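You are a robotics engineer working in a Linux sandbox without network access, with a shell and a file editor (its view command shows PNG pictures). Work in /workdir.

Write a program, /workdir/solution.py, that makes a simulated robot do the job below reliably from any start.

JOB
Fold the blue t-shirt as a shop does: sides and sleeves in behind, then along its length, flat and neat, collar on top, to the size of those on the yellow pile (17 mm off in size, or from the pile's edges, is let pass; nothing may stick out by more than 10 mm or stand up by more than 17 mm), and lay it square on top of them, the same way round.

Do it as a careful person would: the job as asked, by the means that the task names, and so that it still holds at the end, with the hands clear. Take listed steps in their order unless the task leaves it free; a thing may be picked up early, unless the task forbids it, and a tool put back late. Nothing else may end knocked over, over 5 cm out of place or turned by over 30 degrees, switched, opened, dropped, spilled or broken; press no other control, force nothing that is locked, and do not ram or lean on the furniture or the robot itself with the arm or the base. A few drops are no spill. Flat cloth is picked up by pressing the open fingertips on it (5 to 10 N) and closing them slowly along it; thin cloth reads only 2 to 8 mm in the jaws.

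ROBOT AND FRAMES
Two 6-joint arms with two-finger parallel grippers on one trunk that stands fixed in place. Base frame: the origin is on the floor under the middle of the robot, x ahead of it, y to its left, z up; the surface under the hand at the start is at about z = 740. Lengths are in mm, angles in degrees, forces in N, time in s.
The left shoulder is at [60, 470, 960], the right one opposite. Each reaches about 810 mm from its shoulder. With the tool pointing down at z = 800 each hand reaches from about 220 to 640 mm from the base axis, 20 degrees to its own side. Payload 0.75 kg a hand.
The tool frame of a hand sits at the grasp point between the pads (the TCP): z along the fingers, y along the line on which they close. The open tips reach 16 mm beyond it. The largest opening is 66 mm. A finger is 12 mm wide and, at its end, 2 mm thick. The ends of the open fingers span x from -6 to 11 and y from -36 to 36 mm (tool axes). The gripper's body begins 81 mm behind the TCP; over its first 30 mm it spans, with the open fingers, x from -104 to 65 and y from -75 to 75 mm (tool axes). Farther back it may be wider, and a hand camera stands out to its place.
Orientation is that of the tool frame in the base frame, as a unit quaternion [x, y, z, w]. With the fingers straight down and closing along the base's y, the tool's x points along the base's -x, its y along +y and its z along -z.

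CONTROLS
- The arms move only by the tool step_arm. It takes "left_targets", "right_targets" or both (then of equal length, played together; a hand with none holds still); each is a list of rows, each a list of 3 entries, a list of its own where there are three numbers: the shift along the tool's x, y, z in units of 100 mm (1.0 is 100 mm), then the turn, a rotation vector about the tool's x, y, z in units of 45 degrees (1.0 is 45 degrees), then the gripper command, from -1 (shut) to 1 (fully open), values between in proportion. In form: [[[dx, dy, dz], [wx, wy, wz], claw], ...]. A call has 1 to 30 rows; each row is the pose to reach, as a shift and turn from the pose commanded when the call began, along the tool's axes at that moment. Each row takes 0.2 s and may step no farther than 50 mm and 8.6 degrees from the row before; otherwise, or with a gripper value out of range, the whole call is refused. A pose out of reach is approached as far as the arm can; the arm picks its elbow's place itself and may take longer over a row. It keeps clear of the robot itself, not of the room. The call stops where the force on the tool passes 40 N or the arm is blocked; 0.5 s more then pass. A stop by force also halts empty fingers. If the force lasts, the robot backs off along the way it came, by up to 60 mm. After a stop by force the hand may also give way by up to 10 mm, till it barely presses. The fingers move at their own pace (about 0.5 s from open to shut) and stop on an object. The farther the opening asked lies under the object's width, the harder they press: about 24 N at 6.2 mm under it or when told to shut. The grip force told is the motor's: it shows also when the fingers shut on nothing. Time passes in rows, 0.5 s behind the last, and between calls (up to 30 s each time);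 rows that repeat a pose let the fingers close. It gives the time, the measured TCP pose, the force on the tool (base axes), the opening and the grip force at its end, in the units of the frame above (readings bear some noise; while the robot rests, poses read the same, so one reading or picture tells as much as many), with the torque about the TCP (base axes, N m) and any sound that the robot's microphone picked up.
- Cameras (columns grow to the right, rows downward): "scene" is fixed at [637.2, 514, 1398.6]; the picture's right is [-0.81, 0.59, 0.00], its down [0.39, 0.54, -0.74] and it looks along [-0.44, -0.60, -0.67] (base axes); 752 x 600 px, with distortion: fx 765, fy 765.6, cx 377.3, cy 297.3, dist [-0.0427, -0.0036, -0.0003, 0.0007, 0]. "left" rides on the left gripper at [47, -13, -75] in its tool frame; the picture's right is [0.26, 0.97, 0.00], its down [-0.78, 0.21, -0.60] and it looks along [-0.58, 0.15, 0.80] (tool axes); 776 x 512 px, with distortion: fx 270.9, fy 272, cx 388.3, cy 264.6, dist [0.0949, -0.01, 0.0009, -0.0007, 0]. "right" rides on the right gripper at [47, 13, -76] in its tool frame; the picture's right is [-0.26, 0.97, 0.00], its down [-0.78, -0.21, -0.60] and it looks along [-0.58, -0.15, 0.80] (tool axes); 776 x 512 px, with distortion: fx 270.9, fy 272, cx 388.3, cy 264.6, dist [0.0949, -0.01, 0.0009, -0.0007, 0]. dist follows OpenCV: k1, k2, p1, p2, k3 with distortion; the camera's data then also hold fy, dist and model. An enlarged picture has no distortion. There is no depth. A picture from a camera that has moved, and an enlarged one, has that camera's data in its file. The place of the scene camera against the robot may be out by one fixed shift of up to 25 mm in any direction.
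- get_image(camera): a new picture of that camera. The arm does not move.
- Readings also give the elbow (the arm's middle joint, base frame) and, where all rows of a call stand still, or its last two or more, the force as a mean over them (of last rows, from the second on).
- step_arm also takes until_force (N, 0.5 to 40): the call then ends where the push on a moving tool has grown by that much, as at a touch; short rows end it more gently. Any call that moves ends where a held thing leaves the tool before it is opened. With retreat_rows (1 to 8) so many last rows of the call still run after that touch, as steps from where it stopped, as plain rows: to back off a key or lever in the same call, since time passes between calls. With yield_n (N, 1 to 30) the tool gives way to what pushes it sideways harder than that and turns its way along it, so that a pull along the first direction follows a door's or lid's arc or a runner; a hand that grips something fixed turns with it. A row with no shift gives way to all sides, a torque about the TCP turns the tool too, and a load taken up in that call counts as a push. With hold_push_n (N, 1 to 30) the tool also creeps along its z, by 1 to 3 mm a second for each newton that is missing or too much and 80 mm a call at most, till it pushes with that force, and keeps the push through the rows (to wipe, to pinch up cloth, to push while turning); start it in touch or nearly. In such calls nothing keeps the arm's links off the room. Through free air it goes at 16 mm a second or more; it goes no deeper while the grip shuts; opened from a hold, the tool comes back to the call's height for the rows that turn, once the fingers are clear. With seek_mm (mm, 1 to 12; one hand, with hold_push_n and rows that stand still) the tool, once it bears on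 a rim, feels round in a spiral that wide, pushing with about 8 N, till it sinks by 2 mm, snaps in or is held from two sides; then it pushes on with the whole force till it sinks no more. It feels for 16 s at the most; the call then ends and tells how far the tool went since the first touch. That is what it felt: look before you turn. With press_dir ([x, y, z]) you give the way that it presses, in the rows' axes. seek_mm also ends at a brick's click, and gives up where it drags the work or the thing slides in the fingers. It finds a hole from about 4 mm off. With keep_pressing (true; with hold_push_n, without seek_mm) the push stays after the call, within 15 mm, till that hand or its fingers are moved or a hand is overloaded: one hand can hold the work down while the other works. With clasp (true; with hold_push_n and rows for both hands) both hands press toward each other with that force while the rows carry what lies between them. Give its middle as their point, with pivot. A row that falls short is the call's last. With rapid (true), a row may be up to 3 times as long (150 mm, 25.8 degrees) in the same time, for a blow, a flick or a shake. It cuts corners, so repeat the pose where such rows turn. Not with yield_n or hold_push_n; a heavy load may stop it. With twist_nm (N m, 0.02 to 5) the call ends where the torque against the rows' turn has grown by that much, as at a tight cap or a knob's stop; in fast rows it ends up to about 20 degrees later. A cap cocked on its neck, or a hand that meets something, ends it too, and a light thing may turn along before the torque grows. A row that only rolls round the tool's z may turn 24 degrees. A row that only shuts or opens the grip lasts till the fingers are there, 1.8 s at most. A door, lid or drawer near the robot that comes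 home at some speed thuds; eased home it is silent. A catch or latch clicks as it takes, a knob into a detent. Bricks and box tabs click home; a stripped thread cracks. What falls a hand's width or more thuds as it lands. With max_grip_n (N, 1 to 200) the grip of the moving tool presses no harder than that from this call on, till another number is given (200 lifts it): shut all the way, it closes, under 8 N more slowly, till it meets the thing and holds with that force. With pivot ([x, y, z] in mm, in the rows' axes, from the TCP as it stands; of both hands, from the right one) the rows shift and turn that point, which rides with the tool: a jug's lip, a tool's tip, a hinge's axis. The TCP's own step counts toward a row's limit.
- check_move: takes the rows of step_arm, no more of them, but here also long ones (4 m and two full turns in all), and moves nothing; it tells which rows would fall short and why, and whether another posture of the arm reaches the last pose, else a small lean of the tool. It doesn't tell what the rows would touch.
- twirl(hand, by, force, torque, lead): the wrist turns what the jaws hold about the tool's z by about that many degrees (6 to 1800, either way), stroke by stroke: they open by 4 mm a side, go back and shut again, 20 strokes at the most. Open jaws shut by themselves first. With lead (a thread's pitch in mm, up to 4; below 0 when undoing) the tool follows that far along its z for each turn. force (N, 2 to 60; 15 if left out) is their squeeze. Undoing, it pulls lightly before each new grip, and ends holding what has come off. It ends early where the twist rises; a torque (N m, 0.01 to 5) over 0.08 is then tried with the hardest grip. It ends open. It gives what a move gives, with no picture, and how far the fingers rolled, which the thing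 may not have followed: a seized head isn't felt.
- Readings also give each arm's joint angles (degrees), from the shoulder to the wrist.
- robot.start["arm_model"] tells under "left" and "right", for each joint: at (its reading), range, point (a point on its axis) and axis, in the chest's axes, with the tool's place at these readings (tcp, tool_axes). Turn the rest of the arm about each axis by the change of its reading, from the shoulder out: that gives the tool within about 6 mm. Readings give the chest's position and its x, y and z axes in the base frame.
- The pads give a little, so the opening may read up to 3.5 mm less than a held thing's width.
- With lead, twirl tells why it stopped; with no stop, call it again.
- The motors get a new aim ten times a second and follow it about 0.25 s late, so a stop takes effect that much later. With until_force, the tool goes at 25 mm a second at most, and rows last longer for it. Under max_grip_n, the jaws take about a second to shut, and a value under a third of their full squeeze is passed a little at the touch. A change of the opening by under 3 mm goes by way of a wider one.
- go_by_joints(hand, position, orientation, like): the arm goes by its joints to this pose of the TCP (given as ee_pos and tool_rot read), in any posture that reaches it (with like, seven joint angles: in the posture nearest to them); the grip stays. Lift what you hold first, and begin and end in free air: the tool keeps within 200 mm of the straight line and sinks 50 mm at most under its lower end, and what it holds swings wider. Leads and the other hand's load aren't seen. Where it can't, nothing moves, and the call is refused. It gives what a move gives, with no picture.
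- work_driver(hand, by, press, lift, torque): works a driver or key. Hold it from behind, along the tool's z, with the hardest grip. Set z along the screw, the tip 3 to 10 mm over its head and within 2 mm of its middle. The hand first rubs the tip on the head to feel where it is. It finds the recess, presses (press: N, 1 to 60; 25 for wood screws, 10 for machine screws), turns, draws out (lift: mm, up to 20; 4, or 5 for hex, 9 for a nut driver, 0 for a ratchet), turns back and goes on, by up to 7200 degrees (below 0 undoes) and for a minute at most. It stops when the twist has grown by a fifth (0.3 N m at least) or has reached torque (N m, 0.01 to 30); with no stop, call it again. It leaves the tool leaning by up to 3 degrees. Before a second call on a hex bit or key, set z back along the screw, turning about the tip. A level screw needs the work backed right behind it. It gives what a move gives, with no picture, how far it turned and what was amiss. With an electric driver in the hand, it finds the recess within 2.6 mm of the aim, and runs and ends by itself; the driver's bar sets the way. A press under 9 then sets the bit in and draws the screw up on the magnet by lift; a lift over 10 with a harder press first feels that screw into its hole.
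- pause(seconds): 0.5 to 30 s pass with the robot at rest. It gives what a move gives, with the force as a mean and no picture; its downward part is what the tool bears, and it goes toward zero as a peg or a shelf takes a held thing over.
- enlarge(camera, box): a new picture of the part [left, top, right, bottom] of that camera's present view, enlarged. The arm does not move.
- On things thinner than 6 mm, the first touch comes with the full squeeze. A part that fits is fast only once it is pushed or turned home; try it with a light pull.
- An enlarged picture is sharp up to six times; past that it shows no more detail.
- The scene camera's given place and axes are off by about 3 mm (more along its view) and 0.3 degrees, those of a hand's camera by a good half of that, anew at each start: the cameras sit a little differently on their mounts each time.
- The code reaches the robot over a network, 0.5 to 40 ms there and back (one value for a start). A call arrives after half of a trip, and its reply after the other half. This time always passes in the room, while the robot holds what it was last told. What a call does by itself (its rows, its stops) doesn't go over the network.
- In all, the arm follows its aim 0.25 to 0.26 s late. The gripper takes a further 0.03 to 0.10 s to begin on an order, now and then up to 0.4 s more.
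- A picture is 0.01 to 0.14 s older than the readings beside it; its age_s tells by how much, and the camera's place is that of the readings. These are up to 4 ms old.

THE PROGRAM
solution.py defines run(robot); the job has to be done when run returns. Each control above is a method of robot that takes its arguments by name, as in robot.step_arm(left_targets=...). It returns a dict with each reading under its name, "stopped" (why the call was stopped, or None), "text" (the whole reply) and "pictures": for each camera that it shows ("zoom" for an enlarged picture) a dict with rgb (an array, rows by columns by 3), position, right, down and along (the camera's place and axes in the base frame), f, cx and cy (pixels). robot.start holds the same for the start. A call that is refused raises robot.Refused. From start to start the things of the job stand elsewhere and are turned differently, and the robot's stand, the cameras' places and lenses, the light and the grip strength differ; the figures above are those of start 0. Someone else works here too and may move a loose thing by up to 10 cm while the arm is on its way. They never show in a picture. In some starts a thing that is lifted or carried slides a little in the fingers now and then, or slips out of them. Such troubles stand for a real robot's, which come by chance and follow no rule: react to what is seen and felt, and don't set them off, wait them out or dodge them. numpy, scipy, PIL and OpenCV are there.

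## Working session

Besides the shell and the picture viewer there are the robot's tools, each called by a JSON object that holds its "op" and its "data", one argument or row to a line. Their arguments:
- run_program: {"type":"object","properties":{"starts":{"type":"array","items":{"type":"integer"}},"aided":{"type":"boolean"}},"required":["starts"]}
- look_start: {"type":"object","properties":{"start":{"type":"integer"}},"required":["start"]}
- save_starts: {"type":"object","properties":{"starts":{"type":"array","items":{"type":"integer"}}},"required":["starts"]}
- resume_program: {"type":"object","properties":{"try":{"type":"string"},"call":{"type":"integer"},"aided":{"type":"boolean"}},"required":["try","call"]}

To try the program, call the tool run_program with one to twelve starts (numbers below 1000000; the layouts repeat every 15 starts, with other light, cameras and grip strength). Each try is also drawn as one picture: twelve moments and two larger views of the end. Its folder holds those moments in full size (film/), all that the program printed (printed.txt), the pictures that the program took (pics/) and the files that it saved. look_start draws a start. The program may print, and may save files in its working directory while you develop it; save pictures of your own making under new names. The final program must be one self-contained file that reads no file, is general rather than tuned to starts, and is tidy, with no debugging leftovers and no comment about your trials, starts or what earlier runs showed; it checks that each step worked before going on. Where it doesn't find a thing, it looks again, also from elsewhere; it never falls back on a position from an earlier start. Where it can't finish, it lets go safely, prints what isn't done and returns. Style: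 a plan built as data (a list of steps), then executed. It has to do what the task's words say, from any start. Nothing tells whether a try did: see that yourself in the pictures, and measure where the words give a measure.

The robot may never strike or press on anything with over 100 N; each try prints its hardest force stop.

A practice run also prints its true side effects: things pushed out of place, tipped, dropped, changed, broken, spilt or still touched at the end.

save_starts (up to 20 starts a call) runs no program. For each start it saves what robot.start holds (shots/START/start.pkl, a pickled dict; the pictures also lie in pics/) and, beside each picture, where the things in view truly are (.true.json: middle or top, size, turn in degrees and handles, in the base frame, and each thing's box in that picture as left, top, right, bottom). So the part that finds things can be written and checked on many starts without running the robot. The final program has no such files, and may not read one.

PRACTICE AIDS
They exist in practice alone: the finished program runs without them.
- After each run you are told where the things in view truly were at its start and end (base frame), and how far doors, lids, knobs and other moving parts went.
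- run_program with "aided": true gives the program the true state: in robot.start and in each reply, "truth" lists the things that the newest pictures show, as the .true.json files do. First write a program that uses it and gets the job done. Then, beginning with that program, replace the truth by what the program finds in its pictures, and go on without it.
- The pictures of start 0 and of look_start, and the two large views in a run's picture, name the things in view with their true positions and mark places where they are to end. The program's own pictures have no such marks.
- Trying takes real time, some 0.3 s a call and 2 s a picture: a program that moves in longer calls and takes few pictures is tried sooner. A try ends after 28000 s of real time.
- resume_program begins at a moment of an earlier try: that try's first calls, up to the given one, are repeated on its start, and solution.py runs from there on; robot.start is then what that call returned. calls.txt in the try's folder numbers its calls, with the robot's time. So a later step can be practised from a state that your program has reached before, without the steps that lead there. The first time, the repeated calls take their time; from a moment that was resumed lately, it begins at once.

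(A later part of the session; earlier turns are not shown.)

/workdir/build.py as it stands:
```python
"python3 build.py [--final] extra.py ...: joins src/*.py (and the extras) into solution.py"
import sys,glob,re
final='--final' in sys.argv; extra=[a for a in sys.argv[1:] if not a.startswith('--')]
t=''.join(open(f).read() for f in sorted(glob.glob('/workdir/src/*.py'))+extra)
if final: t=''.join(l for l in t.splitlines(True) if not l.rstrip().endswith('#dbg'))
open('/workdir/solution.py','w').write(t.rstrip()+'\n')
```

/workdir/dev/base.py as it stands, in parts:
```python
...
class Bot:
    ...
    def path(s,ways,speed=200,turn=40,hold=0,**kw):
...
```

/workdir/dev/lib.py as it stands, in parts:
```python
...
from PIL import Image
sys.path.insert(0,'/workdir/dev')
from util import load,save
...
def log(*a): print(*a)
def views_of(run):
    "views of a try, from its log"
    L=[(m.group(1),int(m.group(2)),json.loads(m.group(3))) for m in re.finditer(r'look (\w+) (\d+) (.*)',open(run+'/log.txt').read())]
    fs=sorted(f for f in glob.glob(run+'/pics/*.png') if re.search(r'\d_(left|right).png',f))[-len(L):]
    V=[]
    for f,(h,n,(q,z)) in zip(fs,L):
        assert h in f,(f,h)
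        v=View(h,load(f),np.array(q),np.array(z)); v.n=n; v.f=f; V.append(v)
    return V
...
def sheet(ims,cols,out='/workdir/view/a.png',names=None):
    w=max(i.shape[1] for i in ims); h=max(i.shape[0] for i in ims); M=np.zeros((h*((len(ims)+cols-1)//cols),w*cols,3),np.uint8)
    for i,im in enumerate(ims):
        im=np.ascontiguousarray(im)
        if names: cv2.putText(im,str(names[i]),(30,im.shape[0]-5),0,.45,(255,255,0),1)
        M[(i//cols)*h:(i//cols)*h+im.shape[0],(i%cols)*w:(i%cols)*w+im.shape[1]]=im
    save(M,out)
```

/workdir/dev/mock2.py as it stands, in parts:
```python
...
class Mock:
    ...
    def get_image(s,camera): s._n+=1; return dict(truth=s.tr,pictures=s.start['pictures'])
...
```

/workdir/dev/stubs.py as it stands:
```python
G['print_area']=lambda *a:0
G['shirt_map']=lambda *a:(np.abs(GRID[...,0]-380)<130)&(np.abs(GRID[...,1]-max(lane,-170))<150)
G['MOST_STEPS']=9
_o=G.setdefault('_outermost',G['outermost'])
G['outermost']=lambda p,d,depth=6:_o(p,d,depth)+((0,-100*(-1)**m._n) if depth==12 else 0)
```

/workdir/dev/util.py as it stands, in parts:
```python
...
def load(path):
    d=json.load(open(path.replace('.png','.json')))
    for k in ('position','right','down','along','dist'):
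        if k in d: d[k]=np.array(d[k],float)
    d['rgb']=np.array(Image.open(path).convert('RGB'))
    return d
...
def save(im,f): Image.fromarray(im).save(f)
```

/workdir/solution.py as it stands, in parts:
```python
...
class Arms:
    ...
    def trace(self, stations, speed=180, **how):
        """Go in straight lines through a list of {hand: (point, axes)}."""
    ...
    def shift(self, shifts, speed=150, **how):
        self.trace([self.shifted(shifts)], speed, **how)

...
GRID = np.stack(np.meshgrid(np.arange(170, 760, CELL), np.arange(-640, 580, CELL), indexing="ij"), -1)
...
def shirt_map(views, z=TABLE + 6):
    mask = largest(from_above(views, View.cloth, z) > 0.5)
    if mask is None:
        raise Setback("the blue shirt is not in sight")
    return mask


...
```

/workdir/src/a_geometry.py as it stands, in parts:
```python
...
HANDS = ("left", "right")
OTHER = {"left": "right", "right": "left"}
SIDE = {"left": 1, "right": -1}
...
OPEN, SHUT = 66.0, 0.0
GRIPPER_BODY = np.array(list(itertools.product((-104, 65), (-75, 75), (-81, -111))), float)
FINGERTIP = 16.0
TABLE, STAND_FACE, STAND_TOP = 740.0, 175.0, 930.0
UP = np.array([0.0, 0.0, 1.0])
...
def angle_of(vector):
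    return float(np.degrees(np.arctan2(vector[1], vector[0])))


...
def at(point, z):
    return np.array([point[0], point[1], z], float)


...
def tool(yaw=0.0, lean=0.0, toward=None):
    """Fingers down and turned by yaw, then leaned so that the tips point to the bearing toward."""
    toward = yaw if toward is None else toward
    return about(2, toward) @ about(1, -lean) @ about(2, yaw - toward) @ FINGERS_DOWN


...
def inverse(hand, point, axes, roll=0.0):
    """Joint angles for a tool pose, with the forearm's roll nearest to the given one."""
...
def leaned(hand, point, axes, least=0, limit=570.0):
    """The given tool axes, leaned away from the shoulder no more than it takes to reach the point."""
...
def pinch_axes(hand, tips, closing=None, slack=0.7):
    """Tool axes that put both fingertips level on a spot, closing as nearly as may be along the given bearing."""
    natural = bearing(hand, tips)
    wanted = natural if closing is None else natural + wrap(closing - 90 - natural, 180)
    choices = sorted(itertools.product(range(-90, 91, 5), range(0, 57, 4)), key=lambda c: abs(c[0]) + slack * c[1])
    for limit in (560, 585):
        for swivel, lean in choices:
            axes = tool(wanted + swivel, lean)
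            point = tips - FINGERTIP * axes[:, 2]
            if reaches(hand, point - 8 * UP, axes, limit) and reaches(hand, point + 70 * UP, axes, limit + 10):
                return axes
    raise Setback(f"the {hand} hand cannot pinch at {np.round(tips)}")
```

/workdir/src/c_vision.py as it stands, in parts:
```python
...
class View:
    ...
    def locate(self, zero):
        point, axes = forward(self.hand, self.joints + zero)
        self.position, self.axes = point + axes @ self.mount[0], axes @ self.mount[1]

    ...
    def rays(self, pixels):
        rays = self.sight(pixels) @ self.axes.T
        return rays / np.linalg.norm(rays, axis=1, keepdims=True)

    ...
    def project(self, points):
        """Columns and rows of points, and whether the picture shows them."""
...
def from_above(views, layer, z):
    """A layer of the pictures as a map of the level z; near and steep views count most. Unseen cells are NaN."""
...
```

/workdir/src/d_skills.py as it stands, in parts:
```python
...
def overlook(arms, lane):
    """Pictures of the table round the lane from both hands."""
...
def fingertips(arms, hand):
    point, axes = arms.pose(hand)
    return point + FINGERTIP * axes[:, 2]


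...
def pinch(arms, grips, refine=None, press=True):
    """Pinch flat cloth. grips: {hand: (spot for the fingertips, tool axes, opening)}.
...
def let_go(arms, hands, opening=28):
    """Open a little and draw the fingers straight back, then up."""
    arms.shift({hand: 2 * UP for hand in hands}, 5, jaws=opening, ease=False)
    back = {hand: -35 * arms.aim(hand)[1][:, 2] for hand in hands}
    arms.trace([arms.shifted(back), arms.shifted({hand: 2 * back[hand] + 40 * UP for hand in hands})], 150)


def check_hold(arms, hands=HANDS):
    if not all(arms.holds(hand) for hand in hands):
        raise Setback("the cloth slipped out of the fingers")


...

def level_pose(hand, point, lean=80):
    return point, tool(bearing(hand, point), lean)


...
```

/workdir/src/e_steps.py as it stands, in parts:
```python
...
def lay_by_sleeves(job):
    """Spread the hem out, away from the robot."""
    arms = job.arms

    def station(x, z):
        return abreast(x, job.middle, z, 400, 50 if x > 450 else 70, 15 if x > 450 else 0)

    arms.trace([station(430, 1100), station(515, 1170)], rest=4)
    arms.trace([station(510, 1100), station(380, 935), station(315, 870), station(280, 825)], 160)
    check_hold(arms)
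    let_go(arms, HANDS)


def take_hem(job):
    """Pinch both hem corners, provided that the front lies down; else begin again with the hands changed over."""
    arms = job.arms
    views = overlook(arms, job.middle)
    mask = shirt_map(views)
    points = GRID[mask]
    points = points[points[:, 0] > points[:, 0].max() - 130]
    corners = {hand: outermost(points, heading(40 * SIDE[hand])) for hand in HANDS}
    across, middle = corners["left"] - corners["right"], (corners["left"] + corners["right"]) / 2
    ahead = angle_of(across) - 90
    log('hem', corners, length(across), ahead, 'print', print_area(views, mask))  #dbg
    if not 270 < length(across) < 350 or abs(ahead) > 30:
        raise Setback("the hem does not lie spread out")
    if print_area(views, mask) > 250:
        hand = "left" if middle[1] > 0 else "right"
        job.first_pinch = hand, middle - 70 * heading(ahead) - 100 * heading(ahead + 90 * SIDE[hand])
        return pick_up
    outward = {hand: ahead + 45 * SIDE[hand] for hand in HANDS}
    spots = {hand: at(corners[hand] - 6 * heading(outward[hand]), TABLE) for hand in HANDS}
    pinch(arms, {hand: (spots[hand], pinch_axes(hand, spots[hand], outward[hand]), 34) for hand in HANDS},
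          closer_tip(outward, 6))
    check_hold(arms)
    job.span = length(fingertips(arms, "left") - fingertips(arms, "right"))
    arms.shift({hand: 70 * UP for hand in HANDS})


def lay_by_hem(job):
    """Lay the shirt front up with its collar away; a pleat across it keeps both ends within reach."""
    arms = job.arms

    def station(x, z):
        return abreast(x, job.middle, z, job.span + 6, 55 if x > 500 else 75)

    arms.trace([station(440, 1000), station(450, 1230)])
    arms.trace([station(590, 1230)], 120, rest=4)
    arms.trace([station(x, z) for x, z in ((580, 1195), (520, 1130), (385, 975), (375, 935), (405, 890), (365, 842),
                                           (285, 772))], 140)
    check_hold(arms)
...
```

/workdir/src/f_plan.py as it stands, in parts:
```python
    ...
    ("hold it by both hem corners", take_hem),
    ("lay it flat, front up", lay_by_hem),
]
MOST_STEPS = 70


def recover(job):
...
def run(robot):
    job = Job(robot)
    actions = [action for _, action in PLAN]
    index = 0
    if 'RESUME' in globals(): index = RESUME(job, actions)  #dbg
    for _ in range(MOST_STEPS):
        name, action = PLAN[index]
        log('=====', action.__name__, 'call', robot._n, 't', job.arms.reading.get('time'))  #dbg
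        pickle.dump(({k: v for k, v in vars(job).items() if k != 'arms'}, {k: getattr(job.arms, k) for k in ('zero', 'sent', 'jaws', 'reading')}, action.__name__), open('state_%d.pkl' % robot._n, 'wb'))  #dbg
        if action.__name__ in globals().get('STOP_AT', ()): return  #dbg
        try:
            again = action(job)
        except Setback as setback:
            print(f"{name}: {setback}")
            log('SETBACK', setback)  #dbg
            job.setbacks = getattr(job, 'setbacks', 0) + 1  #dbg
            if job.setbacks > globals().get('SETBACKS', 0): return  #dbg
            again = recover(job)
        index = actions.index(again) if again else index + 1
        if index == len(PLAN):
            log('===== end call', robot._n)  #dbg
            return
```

View /workdir/view/a.png

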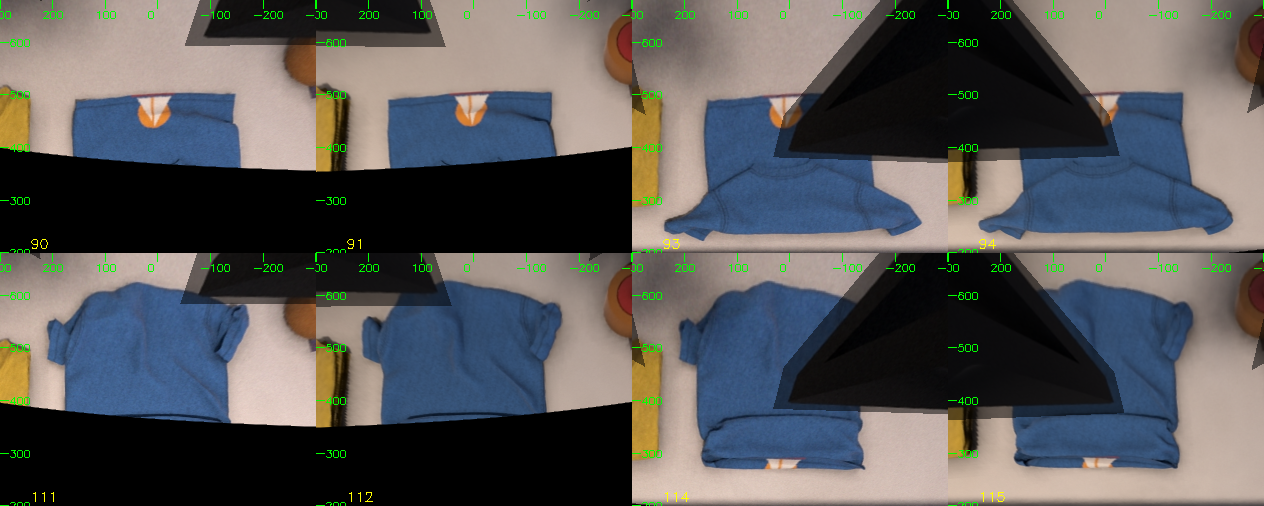

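```bash
cd /workdir; cat dev/exp16.py; cat dev/exp18.py; tail -3 runs/034_start7/calls.txt; ls runs/034_start7
```

```text
def run(robot):
    b=Bot(robot)
    if not nip3(b,{'left':((643,96),pinch_tool('left',np.array([643,96,745.]),65)),'right':((246,98),tool(65))},w={'left':32,'right':50},pics=False): return
    c=(b.pos('left')+b.pos('right'))[:2]/2; w=np.linalg.norm((b.pos('left')-b.pos('right'))[:2])/2+2; log('w',w)
    R0={'left':tool(-20),'right':tool(65)}
    def both(c,z,a):
        G={}
        for h,sg in (('left',1),('right',-1)):
            p=P3(np.array(c)+sg*w*vec(a),z); G[h]=(p,lean_for(h,[p],rz(a if h=='left' else a*.7)@R0[h]))
        return G
    def go(W,T,hold=0,fix=0):
        smooth_path(b,{h:[x[h] for x in W] for h in HANDS},T,hold)
        if fix: settle(b,{h:W[-1][h][0] for h in HANDS},fix)
    th=60; v=vec(th+90); C=np.array([450,-20]); A=C+94*v; Bq=C-95*v; u=P3(vec(th),0)
    go([both(c+[0,-20],850,0),both(c+[0,-40],1000,15),both(Bq+175*v,1125,th)],5,4,1); b.look('scene')
    for k in range(14):
        b.path({h:[(b.cmd[h][0]+sg*2.5*u,)] for h,sg in (('left',1),('right',-1))})
        log('pull',k,round(np.linalg.norm(b.cmd['left'][0]-b.cmd['right'][0])),round(np.linalg.norm(b.pos('left')-b.pos('right')),1),[round(float(np.dot(b.last[h+'_ft_force'],u)),1) for h in HANDS],[b.last[h+'_width'] for h in HANDS])
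        if k%3==2: b.look('scene')
def run(robot):
    b=Bot(robot); th=60; v=vec(th+90)
    pl=np.array([352,42])-12*v; pr=np.array([497,-40])+12*v
    Rl=tool(th-90,35); Rr=tool(100,35)
    log(ik('right',P3(pr,750),Rr))
    if not nip3(b,{'left':(pl,Rl),'right':(pr,Rr)},w=36,pics=True,z=755): return
    c=(b.pos('left')+b.pos('right'))[:2]/2; w=np.linalg.norm((b.pos('left')-b.pos('right'))[:2])/2+3; log('w',w)
    def both(c,z,a):
        c=np.array(c,float); n=vec(a+90)
        while np.linalg.norm(P3(c-w*n,z)-SH['right'])>796: c=c-n
        log('lay',np.round(c),z)
        pl,pr=P3(c+w*n,z),P3(c-w*n,z)
        return {'left':(pl,tool(a-90,35)),'right':(pr,far_tool('right',pr,tool(70+a/2,35)))}
    def go(W,T,hold=0,fix=0):
        smooth_path(b,{h:[x[h] for x in W] for h in HANDS},T,hold)
        if fix: settle(b,{h:W[-1][h][0] for h in HANDS},fix)
    go([both(c,860,th),both(c,1000,th)],2.5,2); b.look('scene')
    go([both((480,150),1045,20),both((525,338),1040,0)],3,4); b.look('scene')
    go([both((x,338),z,0) for x,z in ((515,1012),(480,985),(450,957),(420,930),(390,900),(350,865),(320,838),(292,815))],4,0,1); b.look('scene')
    b.play({h:[(b.cmd[h][0]+[0,0,1.5*i],b.cmd[h][1],24/33-1) for i in (1,2)] for h in HANDS})
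    b.path({h:[(b.cmd[h][0]-60*b.cmd[h][1][:,2]+[0,0,15],)] for h in HANDS},speed=120)
    b.swing({'left':([300,330,1050],tool(0),1),'right':([300,-380,1050],tool(0),1)}); b.look('left'); b.look('scene')
    b.swing({'left':([400,120,900],tool(75),1)}); b.look('left')
112 201.9 s step_arm
113 201.9 s get_image
114 201.9 s get_image
calls.txt
film
film.png
log.txt
pics
printed.txt
solution.py
state_1.pkl
state_104.pkl
state_18.pkl
state_31.pkl
state_54.pkl
state_61.pkl
state_71.pkl
state_84.pkl
state_88.pkl
```

```bash
cd /workdir; cat > /tmp/a.py <<'E'
import json,glob,re
for s in range(15):
    T={}
    for f in glob.glob(f'shots/{s}/pics/*.true.json')+glob.glob(f'shots/{s}/*.true.json'):
        d=json.load(open(f)); d=d if isinstance(d,list) else d.get('things',d.get('truth'))
        for t in d:
            k=t['name']+('_hi' if 'yellow' in t['name'] and t['middle'][2]>760 else '') if 'middle' in t else t['name']
            T[k]=t
    o=[]
    for k,t in T.items():
        if 'middle' not in t: continue
        if 'carton' in k and 'left wall' not in k and 'front wall' not in k: continue
        if k=='folded yellow t-shirt' or 'switch' in k: continue
        o.append('%s %s %s'%(k.replace('folded yellow t-shirt_hi','PILE').replace('brown carton','c').replace('blue t-shirt','sh').replace('red tape gun','gun'),[int(x) for x in t['middle'][:2]],t.get('turn','')))
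    print(s,'; '.join(sorted(o)))
print([ (t['name'],t.get('size')) for t in T.values()][:8])
E
python3 /tmp/a.py
```

```text
0 
1 
2 
3 
4 
5 
6 
7 
8 
9 
10 
11 
12 
13 
14 
[('blue t-shirt', None), ('folded yellow t-shirt', [189.0, 229.0, 21.0]), ('red tape gun', [307.0, 125.0, 58.0]), ('brown carton left bottom flap', None), ('brown carton left wall', None), ('brown carton left top flap', None)]
```

```bash
cd /workdir; cat > /tmp/a.py <<'E'
import json,glob,re
for s in range(15):
    T={}
    for f in glob.glob(f'shots/{s}/pics/*.true.json')+glob.glob(f'shots/{s}/*.true.json'):
        d=json.load(open(f)); d=d if isinstance(d,list) else d.get('things',d.get('truth'))
        for t in d:
            p=[v for k,v in t.items() if isinstance(v,list) and len(v)==3 and k!='size'][0]
            if 'yellow' in t['name'] and p[2]<760: continue
            T[t['name']]=(p,t.get('turn',t.get('turn_deg','')))
    o=[]
    for k,(p,tu) in T.items():
        if ('carton' in k and 'left wall' not in k) or 'switch' in k or 'blue' in k: continue
        o.append('%s %s %s'%(k.replace('folded yellow t-shirt','PILE').replace('brown carton','c').replace('red tape gun','gun'),[int(x) for x in p[:2]],tu))
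    print(s,'; '.join(sorted(o)))
print(list(t))
E
python3 /tmp/a.py
cat > /tmp/b.py <<'E'
import sys; sys.path.insert(0,'/workdir/dev')
from lib import *
ims=[];N=[]
for r in ('034_start7','034_start1','033_start10'):
    V=views_of('/workdir/runs/'+r)[:14]
    z={h:V[-1 if h=='right' else -2] for h in HANDS}
    Z={h:[v for v in V if v.hand==h][-1] for h in HANDS}
    import json
    zs={m.group(1):np.array(json.loads(m.group(2))[1]) for m in re.finditer(r'look (\w+) \d+ (.*)',open('/workdir/runs/'+r+'/log.txt').read())}
    for v in V: v.locate(zs[v.hand])
    im=np.dstack([from_above(V,lambda v:v.rgb[...,c],755) for c in range(3)]); im=np.uint8(np.nan_to_num(im))[::-1,::-1].copy()
    for x in range(200,800,100): cv2.putText(im,str(x),(2,int((760-x)/2)+4),0,.35,(0,255,0))
    for y in range(-600,600,100): cv2.putText(im,'|'+str(y),(int((580-y)/2)-2,10),0,.35,(0,255,0))
    ims.append(im);N.append(r)
sheet(ims,2,names=N)
E
python3 /tmp/b.py
```

```text
0 PILE [415, 335] ; c left wall [395, -405] ; gun [589, -256] 
1 PILE [396, 341] ; c left wall [395, -405] ; gun [589, -256] 
2 PILE [524, 155] ; c left wall [395, -605] ; gun [589, -456] 
3 PILE [398, 260] ; gun [489, -356] 
4 PILE [451, 189] 
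5 PILE [433, 138] 
6 PILE [469, 265] 
7 PILE [399, 338] ; gun [539, -306] 
8 PILE [411, 251] ; gun [489, -356] 
9 PILE [423, 314] ; c left wall [345, -455] ; gun [539, -306] 
10 PILE [384, 95] 
11 PILE [426, 100] ; c left wall [445, -655] ; gun [639, -506] 
12 PILE [410, 312] ; c left wall [345, -455] ; gun [539, -306] 
13 PILE [476, 224] ; c left wall [345, -555] ; gun [539, -406] 
14 PILE [429, 345] ; c left wall [395, -405] ; gun [589, -256] 
['name', 'centre', 'handles', 'moves', 'axis', 'pivot', 'now', 'shut_open']
```

View /workdir/view/a.png

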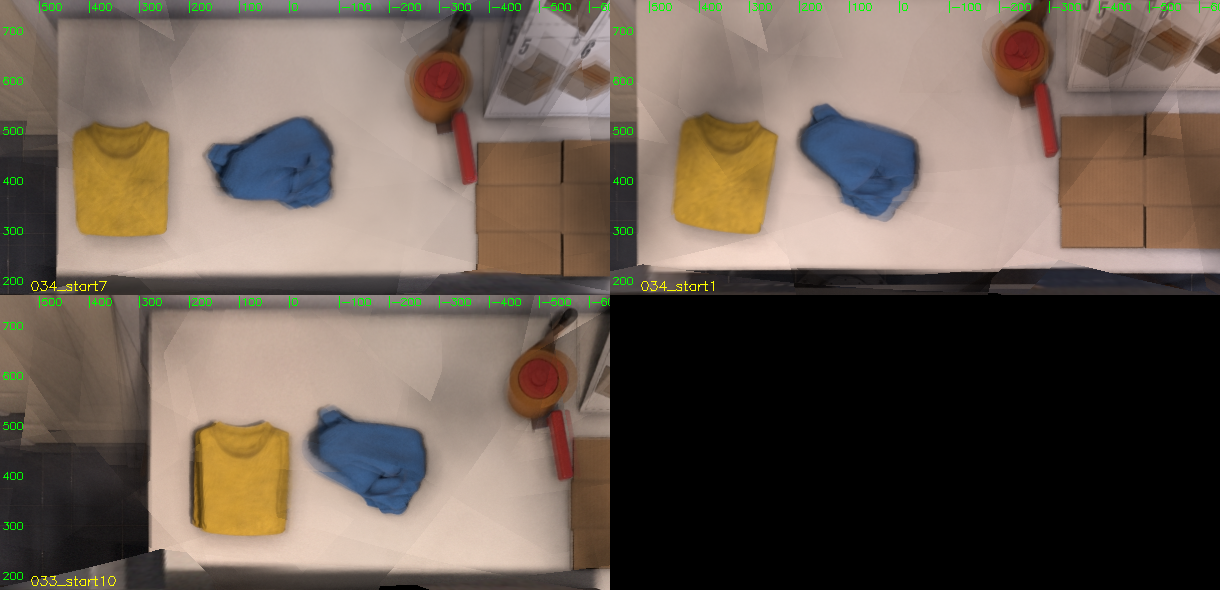

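```bash
cd /workdir; for f in $(grep -l "^pull" runs/*/log.txt runs/*/printed.txt 2>/dev/null); do echo $f; grep "^pull\|^w \|truth" $f | cut -c1-150 | head -24; done; ls runs | tail -22 | tr '\n' ' '; diff <(cat dev/exp15.py) /dev/null | cut -c1-260 | tail -14
```

```text
016_start7 017_start7 018_start7 019_start7 020_start7 021_start7 022_start7 023_start0 024_start7 025_start7 026_start12 026_start8 027_start7 028_start7 031_start1 032_start10 032_start5 032_start7 033_start10 033_start7 034_start1 034_start7 <         for i in range(14):
<             log(np.round(b.cmd[h][0]-p),np.round(b.pos(h)-p,1),b.last[h+'_ft_force'],np.round(Rot.from_matrix(b.rot(h)@R.T).as_rotvec(degrees=True),1))
<             if b.last[h+'_ft_force'][2]>22: break
<             b.move(h,b.cmd[h][0]-[0,0,4])
<         for f in (2,5):
<             b.move(h,p+[0,0,70]); b.move(h,p+[0,0,15],speed=120); t=b.last['time']
<             o=robot.step_arm(**{h+'_targets':[[[0,0,0],[0,0,0],0]]*8},hold_push_n=f,press_dir=list(map(float,R.T@[0,0,-1]))); b.last=o
<             log('push',f,np.round(b.pos(h)-p,1),o[h+'_ft_force'],round(o['time']-t,1),[l for l in o['text'].split('\n') if 'push' in l or 'crept' in l])
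<             o=robot.step_arm(**{h+'_targets':[[[0,0,0],[0,0,0],0]]*2}); b.last=o
<             log('after',np.round(b.pos(h)-p,1),o[h+'_ft_force'])
<             b.cmd[h]=(b.pos(h),b.rot(h)); b.move(h,p+[0,0,70])
<             b.last=robot.go_by_joints(hand=h,position=b.pos(h).tolist(),orientation=b.last[h+'_tool_rot']); b.cmd[h]=(b.pos(h),b.rot(h))
<             b.move(h,p+[0,0,70],R)
<         park(b)
```

```bash
cd /workdir; cat > dev/resume.py <<'E'
"python3 dev/resume.py RUN CALL(state number) [STEP] [python lines...] : builds solution.py that goes on from that state"
import sys,base64,subprocess,pickle
run,n=sys.argv[1:3]; raw=open(f'/workdir/runs/{run}/state_{n}.pkl','rb').read()
step=sys.argv[3] if len(sys.argv)>3 and sys.argv[3]!='-' else pickle.loads(raw)[2]
open('/workdir/dev/_r.py','w').write(f'''
import base64
STATE=pickle.loads(base64.b64decode({base64.b64encode(raw)!r}))
def RESUME(job,actions):
    vars(job).update(STATE[0]); vars(job.arms).update(STATE[1]); job.setbacks=0
    return [a.__name__ for a in actions].index({step!r})
_run=run
def run(robot):
    robot.start=STATE[1]['reading']; _run(robot)
'''+'\n'.join(open(a).read() if a.endswith('.py') else a for a in sys.argv[4:])+'\n')
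subprocess.run(['python3','/workdir/build.py','/workdir/dev/_r.py']); print('resume',run,'call',int(n)-1,step)
E
python3 - <<'E'
import re
p='/workdir/src/f_plan.py'; t=open(p).read()
t=t.replace("{k: getattr(job.arms, k) for k in ('zero', 'sent', 'jaws', 'reading')}, action.__name__), open('state_%d.pkl' % robot._n, 'wb'))","dict({k: getattr(job.arms, k) for k in ('zero', 'sent', 'jaws')}, reading={k: v for k, v in job.arms.reading.items() if k != 'pictures'}), action.__name__), open('state_%d.pkl' % robot._n, 'wb'))")
t=t.replace('''    ("lay it flat, front up", lay_by_hem),
''','''    ("lay it flat, front up", lay_by_hem),
    ("hold it by the line of the first side fold", take_fold_line),
    ("fold the sides and sleeves in behind", fold_sides),
    ("hold it at half its length", take_middle),
''')
open(p,'w').write(t)
p='/workdir/src/e_steps.py'; t=open(p).read()
t=t.replace('''    let_go(arms, HANDS)
    overlook(arms, job.middle)
''','''    let_go(arms, HANDS)


def take_fold_line(job):
    """Pinch hem and shoulder on the line along which the left side is to fold."""
    arms = job.arms
    points = GRID[shirt_map(overlook(arms, job.middle))]
    hem = points[:, 0].min()

    def centre(first, last):
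        rows = points[(points[:, 0] > hem + first) & (points[:, 0] < hem + last)]
        return np.mean(np.percentile(rows[:, 1], [2, 98]))

    def end(y, sign):
        return np.array([sign * np.percentile(sign * points[np.abs(points[:, 1] - y) < 8, 0], 99), y])

    near_spot = end(centre(10, 50) + PACKET_WIDTH / 2, -1) + (5, 0)
    far_spot = end(centre(130, 200) + PACKET_WIDTH / 2, 1) - (14, 0)
    job.far = far = "left" if far_spot[1] > 0 else "right"
    near = OTHER[far]
    log('fold line', near_spot, far_spot)  #dbg
    pinch(arms, {near: (at(near_spot, TABLE), pinch_axes(near, at(near_spot, TABLE), 0), 50),
                 far: (at(far_spot, TABLE), pinch_axes(far, at(far_spot, TABLE), 90), 32)})
    check_hold(arms)


def fold_sides(job):
    """The hanging shirt is laid down to the right and then back to the left, over both its sides."""
    arms = job.arms
    far, near = job.far, OTHER[job.far]
    left_edge = (100 if far == "left" else -130) + PACKET_WIDTH / 2
    right_edge = left_edge - PACKET_WIDTH
    upright = {far: tool(-15 * SIDE[far]), near: tool(-80 * SIDE[near])}

    def station(y, z, span=P.get('span', 405)):
        return {hand: carrying(hand, np.array([x, y, z]), upright[hand])
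                for hand, x in ((near, 235), (far, 235 + span))}

    arms.shift({hand: 70 * UP for hand in HANDS})
    arms.trace([station(left_edge - 50, 950, 360), station(right_edge + 130, 1130, 380)], rest=2)
    for span in P.get('pull', ()):  #dbg
        arms.trace([station(right_edge + 130, 1130, span)], 60); log('pull', span, fingertips(arms, far) - fingertips(arms, near)); arms.robot.get_image(camera='scene')  #dbg
    arms.trace([station(right_edge + 130, 1130)], 60, rest=2)
    top = TABLE + P.get('top', 200)
    arms.trace([station(right_edge + 130, 1090), station(right_edge + 10, top + 10), station(right_edge - P.get('over', 20), top)], 100, rest=2)
    arms.robot.get_image(camera='scene')  #dbg
    arms.trace([station(left_edge - 40, TABLE + 50), station(left_edge, TABLE + 25)], 100)
    arms.robot.get_image(camera='scene')  #dbg
    check_hold(arms)
    let_go(arms, HANDS)
    job.strip = left_edge - PACKET_WIDTH / 2


def take_middle(job):
    arms = job.arms
    views = overlook(arms, job.strip)
    arms.robot.get_image(camera='scene')  #dbg
''')
open(p,'w').write(t)
p='/workdir/src/d_skills.py'; t=open(p).read()
t=t.replace('''def level_pose(''','''def carrying(hand, grip, upright):
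    """The pose that holds pinched cloth at a point, leaned no more than needed."""
    axes = leaned(hand, grip, upright)
    return grip - GRIP_DEPTH * axes[:, 2], axes


def level_pose(''')
open(p,'w').write(t)
p='/workdir/src/a_geometry.py'; t=open(p).read()
t=t.replace("FINGERTIP = 16.0\n","FINGERTIP, GRIP_DEPTH = 16.0, 12.0\nPACKET_WIDTH = 182.0\nP = {}  #dbg\n")
open(p,'w').write(t)
E
cat > /tmp/a.py <<'E'
import sys; sys.path.insert(0,'/workdir/dev')
from lib import *
for far in HANDS:
    near=OTHER[far]; le=(100 if far=='left' else -130)+91; re_=le-182
    upright = {far: tool(-15 * SIDE[far]), near: tool(-80 * SIDE[near])}
    for y,z in ((le-50,950),(re_+130,1130),(re_-20,940),(le-40,790),(le,765)):
        o=[]
        for h,x in ((near,235),(far,640)):
            p,a=carrying(h,np.array([x,y,z]),upright[h]); b=p+GRIPPER_BODY@a.T
            o.append('%s lean %.0f to %.0f q%s bx %.0f %.0f bz %.0f'%(h[0],np.degrees(np.arccos(-a[2,2])),angle_of(a[:,2]),inverse(h,p,a).round(),b[:,0].min(),b[:,0].max(),b[:,2].min()-z))
        print(y,z,*o)
E
python3 /tmp/a.py
```

```text
141 950 r lean 30 to 74 q[74. 38. 57.  0. 55. -6.] bx 136 310 bz 44 l lean 36 to -30 q[-30.  41.  53.  -0.  49. -15.] bx 502 699 bz 27
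139 1130 r lean 48 to 74 q[74. 26. 51.  0. 55. -6.] bx 131 298 bz 8 l lean 57 to -30 q[-30.  28.  52.   0.  42. -15.] bx 486 660 bz -18
-11 940 r lean 0 to 0 q[ 69.  28.  70.   0.  81. -11.] bx 150 327 bz 93 l lean 63 to -40 q[-40.  51.  51.   0.  15. -25.] bx 485 670 bz -38
151 790 r lean 57 to 114 q[ 62.  55.  71.  78.  43. -76.] bx 180 377 bz -30 l lean 30 to -29 q[-29.  54.  58.   0.  38. -14.] bx 509 709 bz 40Traceback (most recent call last):
  File "/tmp/a.py", line 9, in <module>
    p,a=carrying(h,np.array([x,y,z]),upright[h]); b=p+GRIPPER_BODY@a.T
        ~~~~~~~~^^^^^^^^^^^^^^^^^^^^^^^^^^^^^^^^
  File "<string>", line 538, in carrying
  File "<string>", line 129, in leaned
lib.Setback: the right hand does not reach [235 191 765]
```

```bash
cd /workdir; cat > /tmp/a.py <<'E'
import sys; sys.path.insert(0,'/workdir/dev')
from lib import *
# triangulate lines along y (platform's front top edge, table's near edge) from calibrated hand views
ims=[]
for r in ('034_start1',):
    V=views_of('/workdir/runs/'+r)[:14]
    zs={m.group(1):np.array(json.loads(m.group(2))[1]) for m in re.finditer(r'look (\w+) \d+ (.*)',open('/workdir/runs/'+r+'/log.txt').read())}
    for v in V: v.locate(zs[v.hand])
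    for v in [V[i] for i in (6,8,2,12)]:
        im=np.uint8(255*(v.rgb/255.)**.45).copy()
        for (x,z),c in (((175,930),(255,0,0)),((175,830),(0,255,0)),((215,740),(0,128,255))):
            Pn=np.array([[x,y,z] for y in range(-700,700,20)],float); cc,rr,ok=v.project(Pn)
            for a,b in zip(cc[ok],rr[ok]): cv2.circle(im,(int(a),int(b)),2,c,-1)
        ims.append(cv2.resize(im,None,fx=.75,fy=.75,interpolation=cv2.INTER_AREA)); print(v.position)
sheet(ims,2)
E
python3 /tmp/a.py
```

```text
[ 301.   317.  1024.2]
[ 333.4  362.3 1131.3]
[ 402.8  255.5 1149.6]
[ 247.1  193.7 1249. ]
```

View /workdir/view/a.png

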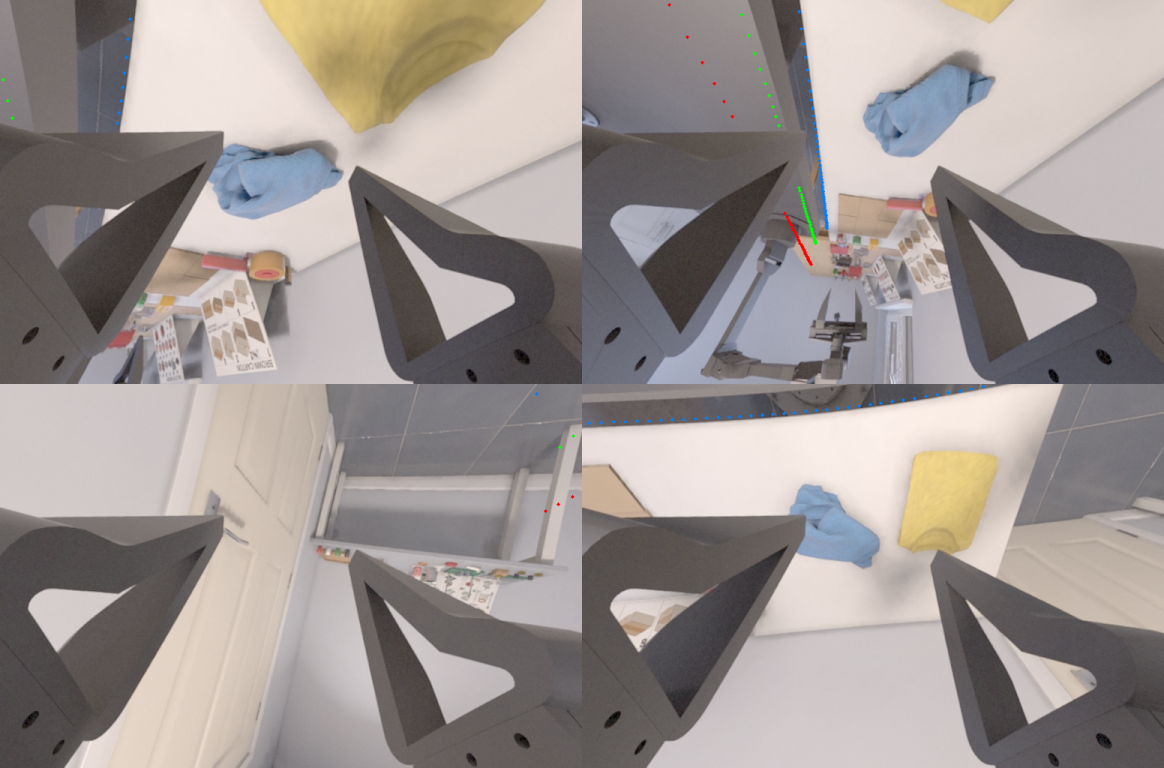

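```bash
cd /workdir; cat > /tmp/a.py <<'E'
import sys; sys.path.insert(0,'/workdir/dev')
from lib import *
r='034_start1'
V=views_of('/workdir/runs/'+r)[:14]
zs={m.group(1):np.array(json.loads(m.group(2))[1]) for m in re.finditer(r'look (\w+) \d+ (.*)',open('/workdir/runs/'+r+'/log.txt').read())}
for v in V: v.locate(zs[v.hand])
for v,px in ((V[6],[(22,2),(46,125)]),(V[8],[(752-582,2),(799-582,125)])):
    d=v.rays(np.array(px)/.75); print([[(round(v.position[0]+(z-v.position[2])*k[0]/k[2]),z) for z in (780,800,820,840)] for k in d])
v=load('/workdir/runs/034_start1/pics/000_scene.png'); print({k:v[k] for k in v if k!='rgb'})
im=np.uint8(255*(v['rgb']/255.)**.45).copy()
A=np.column_stack([v['right'],v['down'],v['along']])
for (x,z),c in (((175,930),(255,0,0)),((175,800),(0,255,0)),((190,830),(255,255,0)),((220,740),(0,128,255))):
    L=(np.array([[x,y,z] for y in range(-700,700,20)],float)-v['position'])@A
    for a in L:
        if a[2]>10: cv2.circle(im,(int(a[0]/a[2]*v['f']+v['cx']),int(a[1]/a[2]*v['f']+v['cy'])),2,c,-1)
save(im,'/workdir/view/a.png')
E
python3 /tmp/a.py
```

```text
[[(164, 780), (175, 800), (186, 820), (198, 840)], [(168, 780), (179, 800), (189, 820), (200, 840)]]
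[[(168, 780), (177, 800), (187, 820), (196, 840)], [(193, 780), (201, 800), (209, 820), (217, 840)]]
{'position': array([ 542.1, -396.4, 1300.2]), 'right': array([0.9, 0.4, 0. ]), 'down': array([ 0.2, -0.5, -0.8]), 'along': array([-0.3,  0.8, -0.6]), 'f': 765.0, 'cx': 377.3, 'cy': 297.3, 'fy': 765.6, 'dist': array([-0., -0., -0.,  0.,  0.]), 'model': 'radial', 'age_s': 0.108}
```

View /workdir/view/a.png

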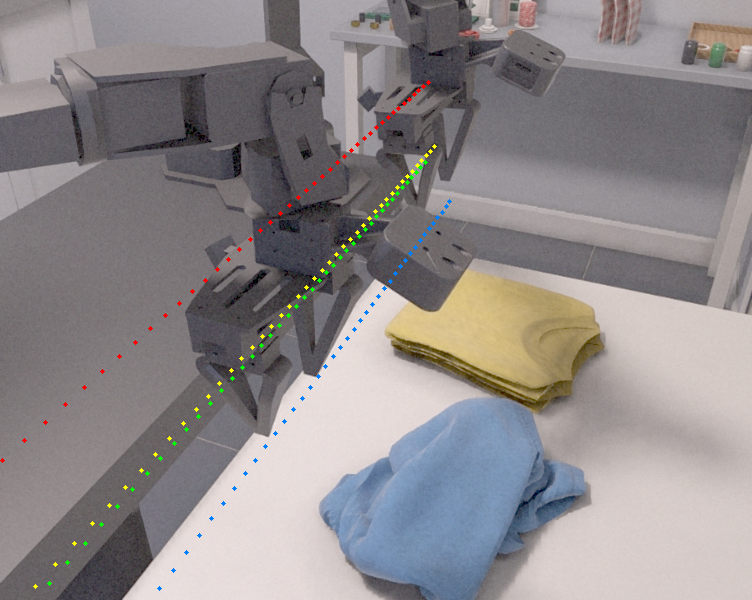

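```bash
cd /workdir; sed -i 's/TABLE, STAND_FACE, STAND_TOP = 740.0, 175.0, 930.0/TABLE, STAND_FACE, STAND_TOP = 740.0, 178.0, 815.0/' src/a_geometry.py
cat > /tmp/a.py <<'E'
import sys; sys.path.insert(0,'/workdir/dev')
from lib import *
for far in HANDS:
    near=OTHER[far]; le=(90 if far=='left' else -130)+91; re_=le-182
    upright = {far: tool(-15 * SIDE[far]), near: tool(-88 * SIDE[near])}
    for y,z in ((le-50,950),(re_+130,1130),(re_-20,940),(le-40,790),(le,770)):
        o=[]
        for h,x in ((near,235),(far,640)):
            p,a=carrying(h,np.array([x,y,z]),upright[h]); b=p+GRIPPER_BODY@a.T
            o.append('%s lean %.0f to %.0f q%s bx %.0f %.0f bz %.0f'%(h[0],np.degrees(np.arccos(-a[2,2])),angle_of(a[:,2]),inverse(h,p,a).round(),b[:,0].min(),b[:,0].max(),b[:,2].min()-z))
        print(y,z,*o)
E
python3 /tmp/a.py; grep -l "itself\|own stand\|trunk" runs/*/log.txt | head; grep -h "itself\|own stand\|trunk" runs/*/log.txt | cut -c1-200 | head -3
```

```text
131 950 r lean 27 to 74 q[ 74.  38.  57.   0.  59. -14.] bx 145 298 bz 46 l lean 39 to -30 q[-30.  41.  56.   0.  44. -15.] bx 499 694 bz 20
129 1130 r lean 48 to 74 q[ 74.  23.  56.  -0.  53. -14.] bx 130 292 bz 2 l lean 57 to -30 q[-30.  30.  50.  -0.  43. -15.] bx 486 661 bz -19
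-21 940 r lean 0 to 0 q[ 69.  26.  74.   0.  80. -19.] bx 158 314 bz 93 l lean 66 to -40 q[-40.  53.  51.   0.  11. -25.] bx 484 667 bz -45
141 790 r lean 21 to 74 q[ 74.  54.  56.   0.  49. -14.] bx 147 302 bz 58 l lean 30 to -30 q[-30.  55.  56.   0.  39. -15.] bx 509 710 bz 40Traceback (most recent call last):
  File "/tmp/a.py", line 9, in <module>
    p,a=carrying(h,np.array([x,y,z]),upright[h]); b=p+GRIPPER_BODY@a.T
        ~~~~~~~~^^^^^^^^^^^^^^^^^^^^^^^^^^^^^^^^
  File "<string>", line 538, in carrying
  File "<string>", line 129, in leaned
lib.Setback: the right hand does not reach [235 181 770]
```

```bash
cd /workdir; python3 - <<'E'
p='/workdir/src/a_geometry.py'; t=open(p).read()
t=t.replace("GRIPPER_BODY = np.array(list(itertools.product((-104, 65), (-75, 75), (-81, -111))), float)",
"GRIPPER_BODY = np.array([*itertools.product((-36, 36), (-76, 76), (-81, -111)),\n                         *itertools.product((-104, 65), (-30, 30), (-81, -111))], float)")
t=t.replace("range(0, 57, 4)","range(0, 53, 4)")
open(p,'w').write(t)
p='/workdir/src/e_steps.py'; t=open(p).read()
t=t.replace('(100 if far == "left" else -130)','(90 if far == "left" else -130)').replace("tool(-80 * SIDE[near])","tool(-88 * SIDE[near])").replace("station(left_edge, TABLE + 25)","station(left_edge, TABLE + 28)")
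open(p,'w').write(t)
E
python3 /tmp/a.py | cut -c1-150; python3 dev/resume.py 034_start7 104 - "P.update(pull=(385,395,405,415,425))"; cat dev/mock2.py | head -50
```

```text
131 950 r lean 27 to 74 q[ 74.  38.  57.   0.  59. -14.] bx 144 299 bz 51 l lean 39 to -30 q[-30.  41.  56.   0.  44. -15.] bx 513 680 bz 28
129 1130 r lean 48 to 74 q[ 74.  23.  56.  -0.  53. -14.] bx 133 292 bz 10 l lean 57 to -30 q[-30.  30.  50.  -0.  43. -15.] bx 502 645 bz -9
-21 940 r lean 0 to 0 q[ 69.  26.  74.   0.  80. -19.] bx 158 312 bz 93 l lean 66 to -40 q[-40.  53.  51.   0.  11. -25.] bx 500 647 bz -28
141 790 r lean 21 to 74 q[ 74.  54.  56.   0.  49. -14.] bx 147 302 bz 62 l lean 30 to -30 q[-30.  55.  56.   0.  39. -15.] bx 522 697 bz 45
181 770 r lean 36 to 95 q[ 71.  58.  57.  25.  34. -35.] bx 162 319 bz 35 l lean 24 to -26 q[-26.  57.  55.  -0.  44. -11.] bx 529 707 bz 57
-89 950 l lean 15 to -73 q[-73.  38.  53.  -0.  74.  15.] bx 149 304 bz 72 r lean 45 to 33 q[33. 43. 55.  0. 37. 18.] bx 510 671 bz 15
-91 1130 l lean 39 to -73 q[-73.  21.  54.  -0.  66.  15.] bx 136 293 bz 28 r lean 63 to 33 q[33. 31. 51.  0. 35. 18.] bx 499 638 bz -21
-241 940 l lean 57 to -76 q[-76.  47.  55.  -0.  21.  12.] bx 134 293 bz -8 r lean 24 to 22 q[22. 40. 54. -0. 62.  7.] bx 528 705 bz 57
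-79 790 l lean 3 to -72 q[-72.  54.  53.  -0.  70.  16.] bx 156 311 bz 89 r lean 42 to 34 q[34. 57. 57.  0. 24. 19.] bx 512 678 bz 21
resume 034_start7 call 103 lay_by_hem
"kinematic dry run of solution.py"
import sys,runpy,pickle,os,numpy as np,json,glob
from scipy.spatial.transform import Rotation as Rot
os.chdir('/tmp')
B=runpy.run_path('/workdir/solution.py')
class Mock:
    class Refused(Exception): pass
    def __init__(s):
        s.start=pickle.load(open('/workdir/shots/7/start.pkl','rb')); s.st=dict(s.start); s._n=0
        s.tr=json.load(open(glob.glob('/workdir/shots/7/pics/*scene*.true.json')[0]))['things']
        s.start['truth']=s.tr; s.roll={'left':0,'right':0}
    def put(s,h,p,R):
        q=B['inverse'](h,p,R.as_matrix(),s.roll[h]); s.roll[h]=q[3]; m=-B['SIDE'][h]
        s.st[h+'_ee_pos']=list(p); s.st[h+'_tool_rot']=list(R.as_quat()); s.st[h+'_joint angles']=list(np.insert(q*[m,1,1,m,1,m],2,0)); return q
    def step_arm(s,left_targets=None,right_targets=None,**kw):
        s._n+=1; s.st=dict(s.st)
        for h,T in (('left',left_targets),('right',right_targets)):
            if not T: continue
            p0=np.array(s.st[h+'_ee_pos']); R0=Rot.from_quat(s.st[h+'_tool_rot']); pp,RR=p0,R0; bad=0
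            assert len(T)<=30
            for d,w,g in T:
                p=p0+R0.apply(np.array(d)*100); R=R0*Rot.from_rotvec(np.array(w)*45,degrees=True)
                k=3 if kw.get('rapid') else 1
                assert np.linalg.norm(p-pp)<=50*k and (RR.inv()*R).magnitude()*57.296<=8.6*k,(s._n,h,p,pp,(RR.inv()*R).magnitude()*57.296)
                q=s.put(h,p,R)
                if not B['reaches'](h,p,R.as_matrix(),600) and not bad: bad=1; print('call',s._n,h,'reach?',np.round(p),np.round(q),round(B['stretch'](h,p,R.as_matrix())))
                pp,RR=p,R
            s.st[h+'_width']=max(2,33*(g+1)); s.st[h+'_ft_force']=[0,0,max(0,760-p[2])]
        s.st['time']+=.5+.2*len(left_targets or right_targets); s.st['text']=''
        return s.st
    def get_image(s,camera): s._n+=1; return dict(truth=s.tr,pictures=s.start['pictures'])
    def pause(s,seconds): return s.st
    def go_by_joints(s,hand,position,orientation,like=None): s._n+=1; s.st=dict(s.st); s.put(hand,np.array(position),Rot.from_quat(orientation)); return s.st
G=B['run'].__globals__
for lane in eval(os.environ.get('LANES','(20,-100,-220)')):
    GRID=G['GRID']
    G['free_lane']=lambda v:lane
    G['joint_zeros']=lambda v:np.array([-1,0,0,5,-2,2.])
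    G['hanging_cloth']=lambda v,top:top+np.array([[0,0,-z] for z in range(200,490)],float)
    blob=lambda *a:np.linalg.norm(GRID-(410,max(lane,-170)+60),axis=-1)<100
    G['shirt_map']=blob; G['from_above']=lambda *a:blob()*1.
    if os.path.exists('/workdir/dev/stubs.py'): exec(open('/workdir/dev/stubs.py').read())
    m=Mock(); B['run'](m); print('mock ok',lane,m.st['time'])
Traceback (most recent call last):
  File "/tmp/a.py", line 9, in <module>
    p,a=carrying(h,np.array([x,y,z]),upright[h]); b=p+GRIPPER_BODY@a.T
        ~~~~~~~~^^^^^^^^^^^^^^^^^^^^^^^^^^^^^^^^
  File "<string>", line 539, in carrying
  File "<string>", line 130, in leaned
lib.Setback: the right hand does not reach [640 -39 770]
```

```bash
cd /workdir; python3 - <<'E'
p='/workdir/src/d_skills.py'; t=open(p).read()
t=t.replace("def carrying(hand, grip, upright):","def carrying(hand, grip, upright, least=0):").replace("axes = leaned(hand, grip, upright)\n","axes = leaned(hand, grip - GRIP_DEPTH * upright[:, 2] / 2, upright, least)\n")
open(p,'w').write(t)
p='/workdir/src/e_steps.py'; t=open(p).read()
t=t.replace('(90 if far == "left" else -130)','(90 if far == "left" else -150)')
t=t.replace('''carrying(hand, np.array([x, y, z]), upright[hand])
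                for hand, x in ((near, 235), (far, 235 + span))}''','''carrying(hand, np.array([x, y, z]), upright[hand], least)
                for hand, x, least in ((near, 235, 0), (far, 235 + span, 42))}''')
open(p,'w').write(t)
E
python3 dev/resume.py 034_start7 104 - "P.update(pull=(385,395,405,415,425))"
```

```text
resume 034_start7 call 103 lay_by_hem
```

{"op": "resume_program", "data": {
  "try": "034_start7",
  "call": 103,
  "aided": true
}}

```text
start 7: the program ran to its end; ended at 242 s after 42 calls; force stops 0; side effects: none; picture: runs/035_start7/film.png
truly, at the start (base frame, mm): blue t-shirt middle [423.0, 50.0, 768.0], its own corners (two of the hem, then the upper outer ends) [[493.0, 16.0, 742.0], [396.0, 16.0, 741.0], [459.0, 129.0, 741.0], [460.0, 83.0, 777.0]], the middle of its top edge [447.0, 87.0, 769.0], 22% lying open; folded yellow t-shirt middle [399.0, 338.0, 771.0], turned -90.0 degrees; folded yellow t-shirt middle [409.0, 341.0, 750.0], turned -93.0 degrees; red tape gun middle [539.0, -306.0, 769.0], turned 10.0 degrees
truly, at the end (base frame, mm): blue t-shirt middle [459.0, 102.0, 750.0], its own corners (two of the hem, then the upper outer ends) [[288.0, -48.0, 753.0], [265.0, 182.0, 754.0], [550.0, 75.0, 754.0], [523.0, 122.0, 741.0]], the middle of its top edge [650.0, 102.0, 748.0], 55% lying open; folded yellow t-shirt middle [399.0, 338.0, 771.0], turned -90.0 degrees; light switch rocker middle [734.0, 270.0, 1193.0], turned to 7.0 degrees (shut -7.0, open 7.0); folded yellow t-shirt middle [409.0, 341.0, 750.0], turned -93.0 degrees
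truly, parts that move: brown carton left wall turns from 90 (shut) to 0 (open) degrees: 2 at the start, 2 to 2 on the way, 2 at the end; brown carton left bottom flap turns from 90 (shut) to 0 (open) degrees: 0 at the start, 0 to 0 on the way, 0 at the end; brown carton left top flap turns from 90 (shut) to 0 (open) degrees: 0 at the start, 0 to 0 on the way, 0 at the end; brown carton front bottom flap turns from 90 (shut) to 0 (open) degrees: 0 at the start, 0 to 0 on the way, 0 at the end; brown carton front top flap turns from 90 (shut) to 0 (open) degrees: 0 at the start, 0 to 0 on the way, 0 at the end; brown carton back top flap turns from 90 (shut) to 0 (open) degrees: 0 at the start, 0 to 0 on the way, 0 at the end; brown carton back wall turns from 90 (shut) to 0 (open) degrees: 178 at the start, 178 to 178 on the way, 178 at the end; brown carton back bottom flap turns from 90 (shut) to 0 (open) degrees: 0 at the start, 0 to 0 on the way, 0 at the end
```

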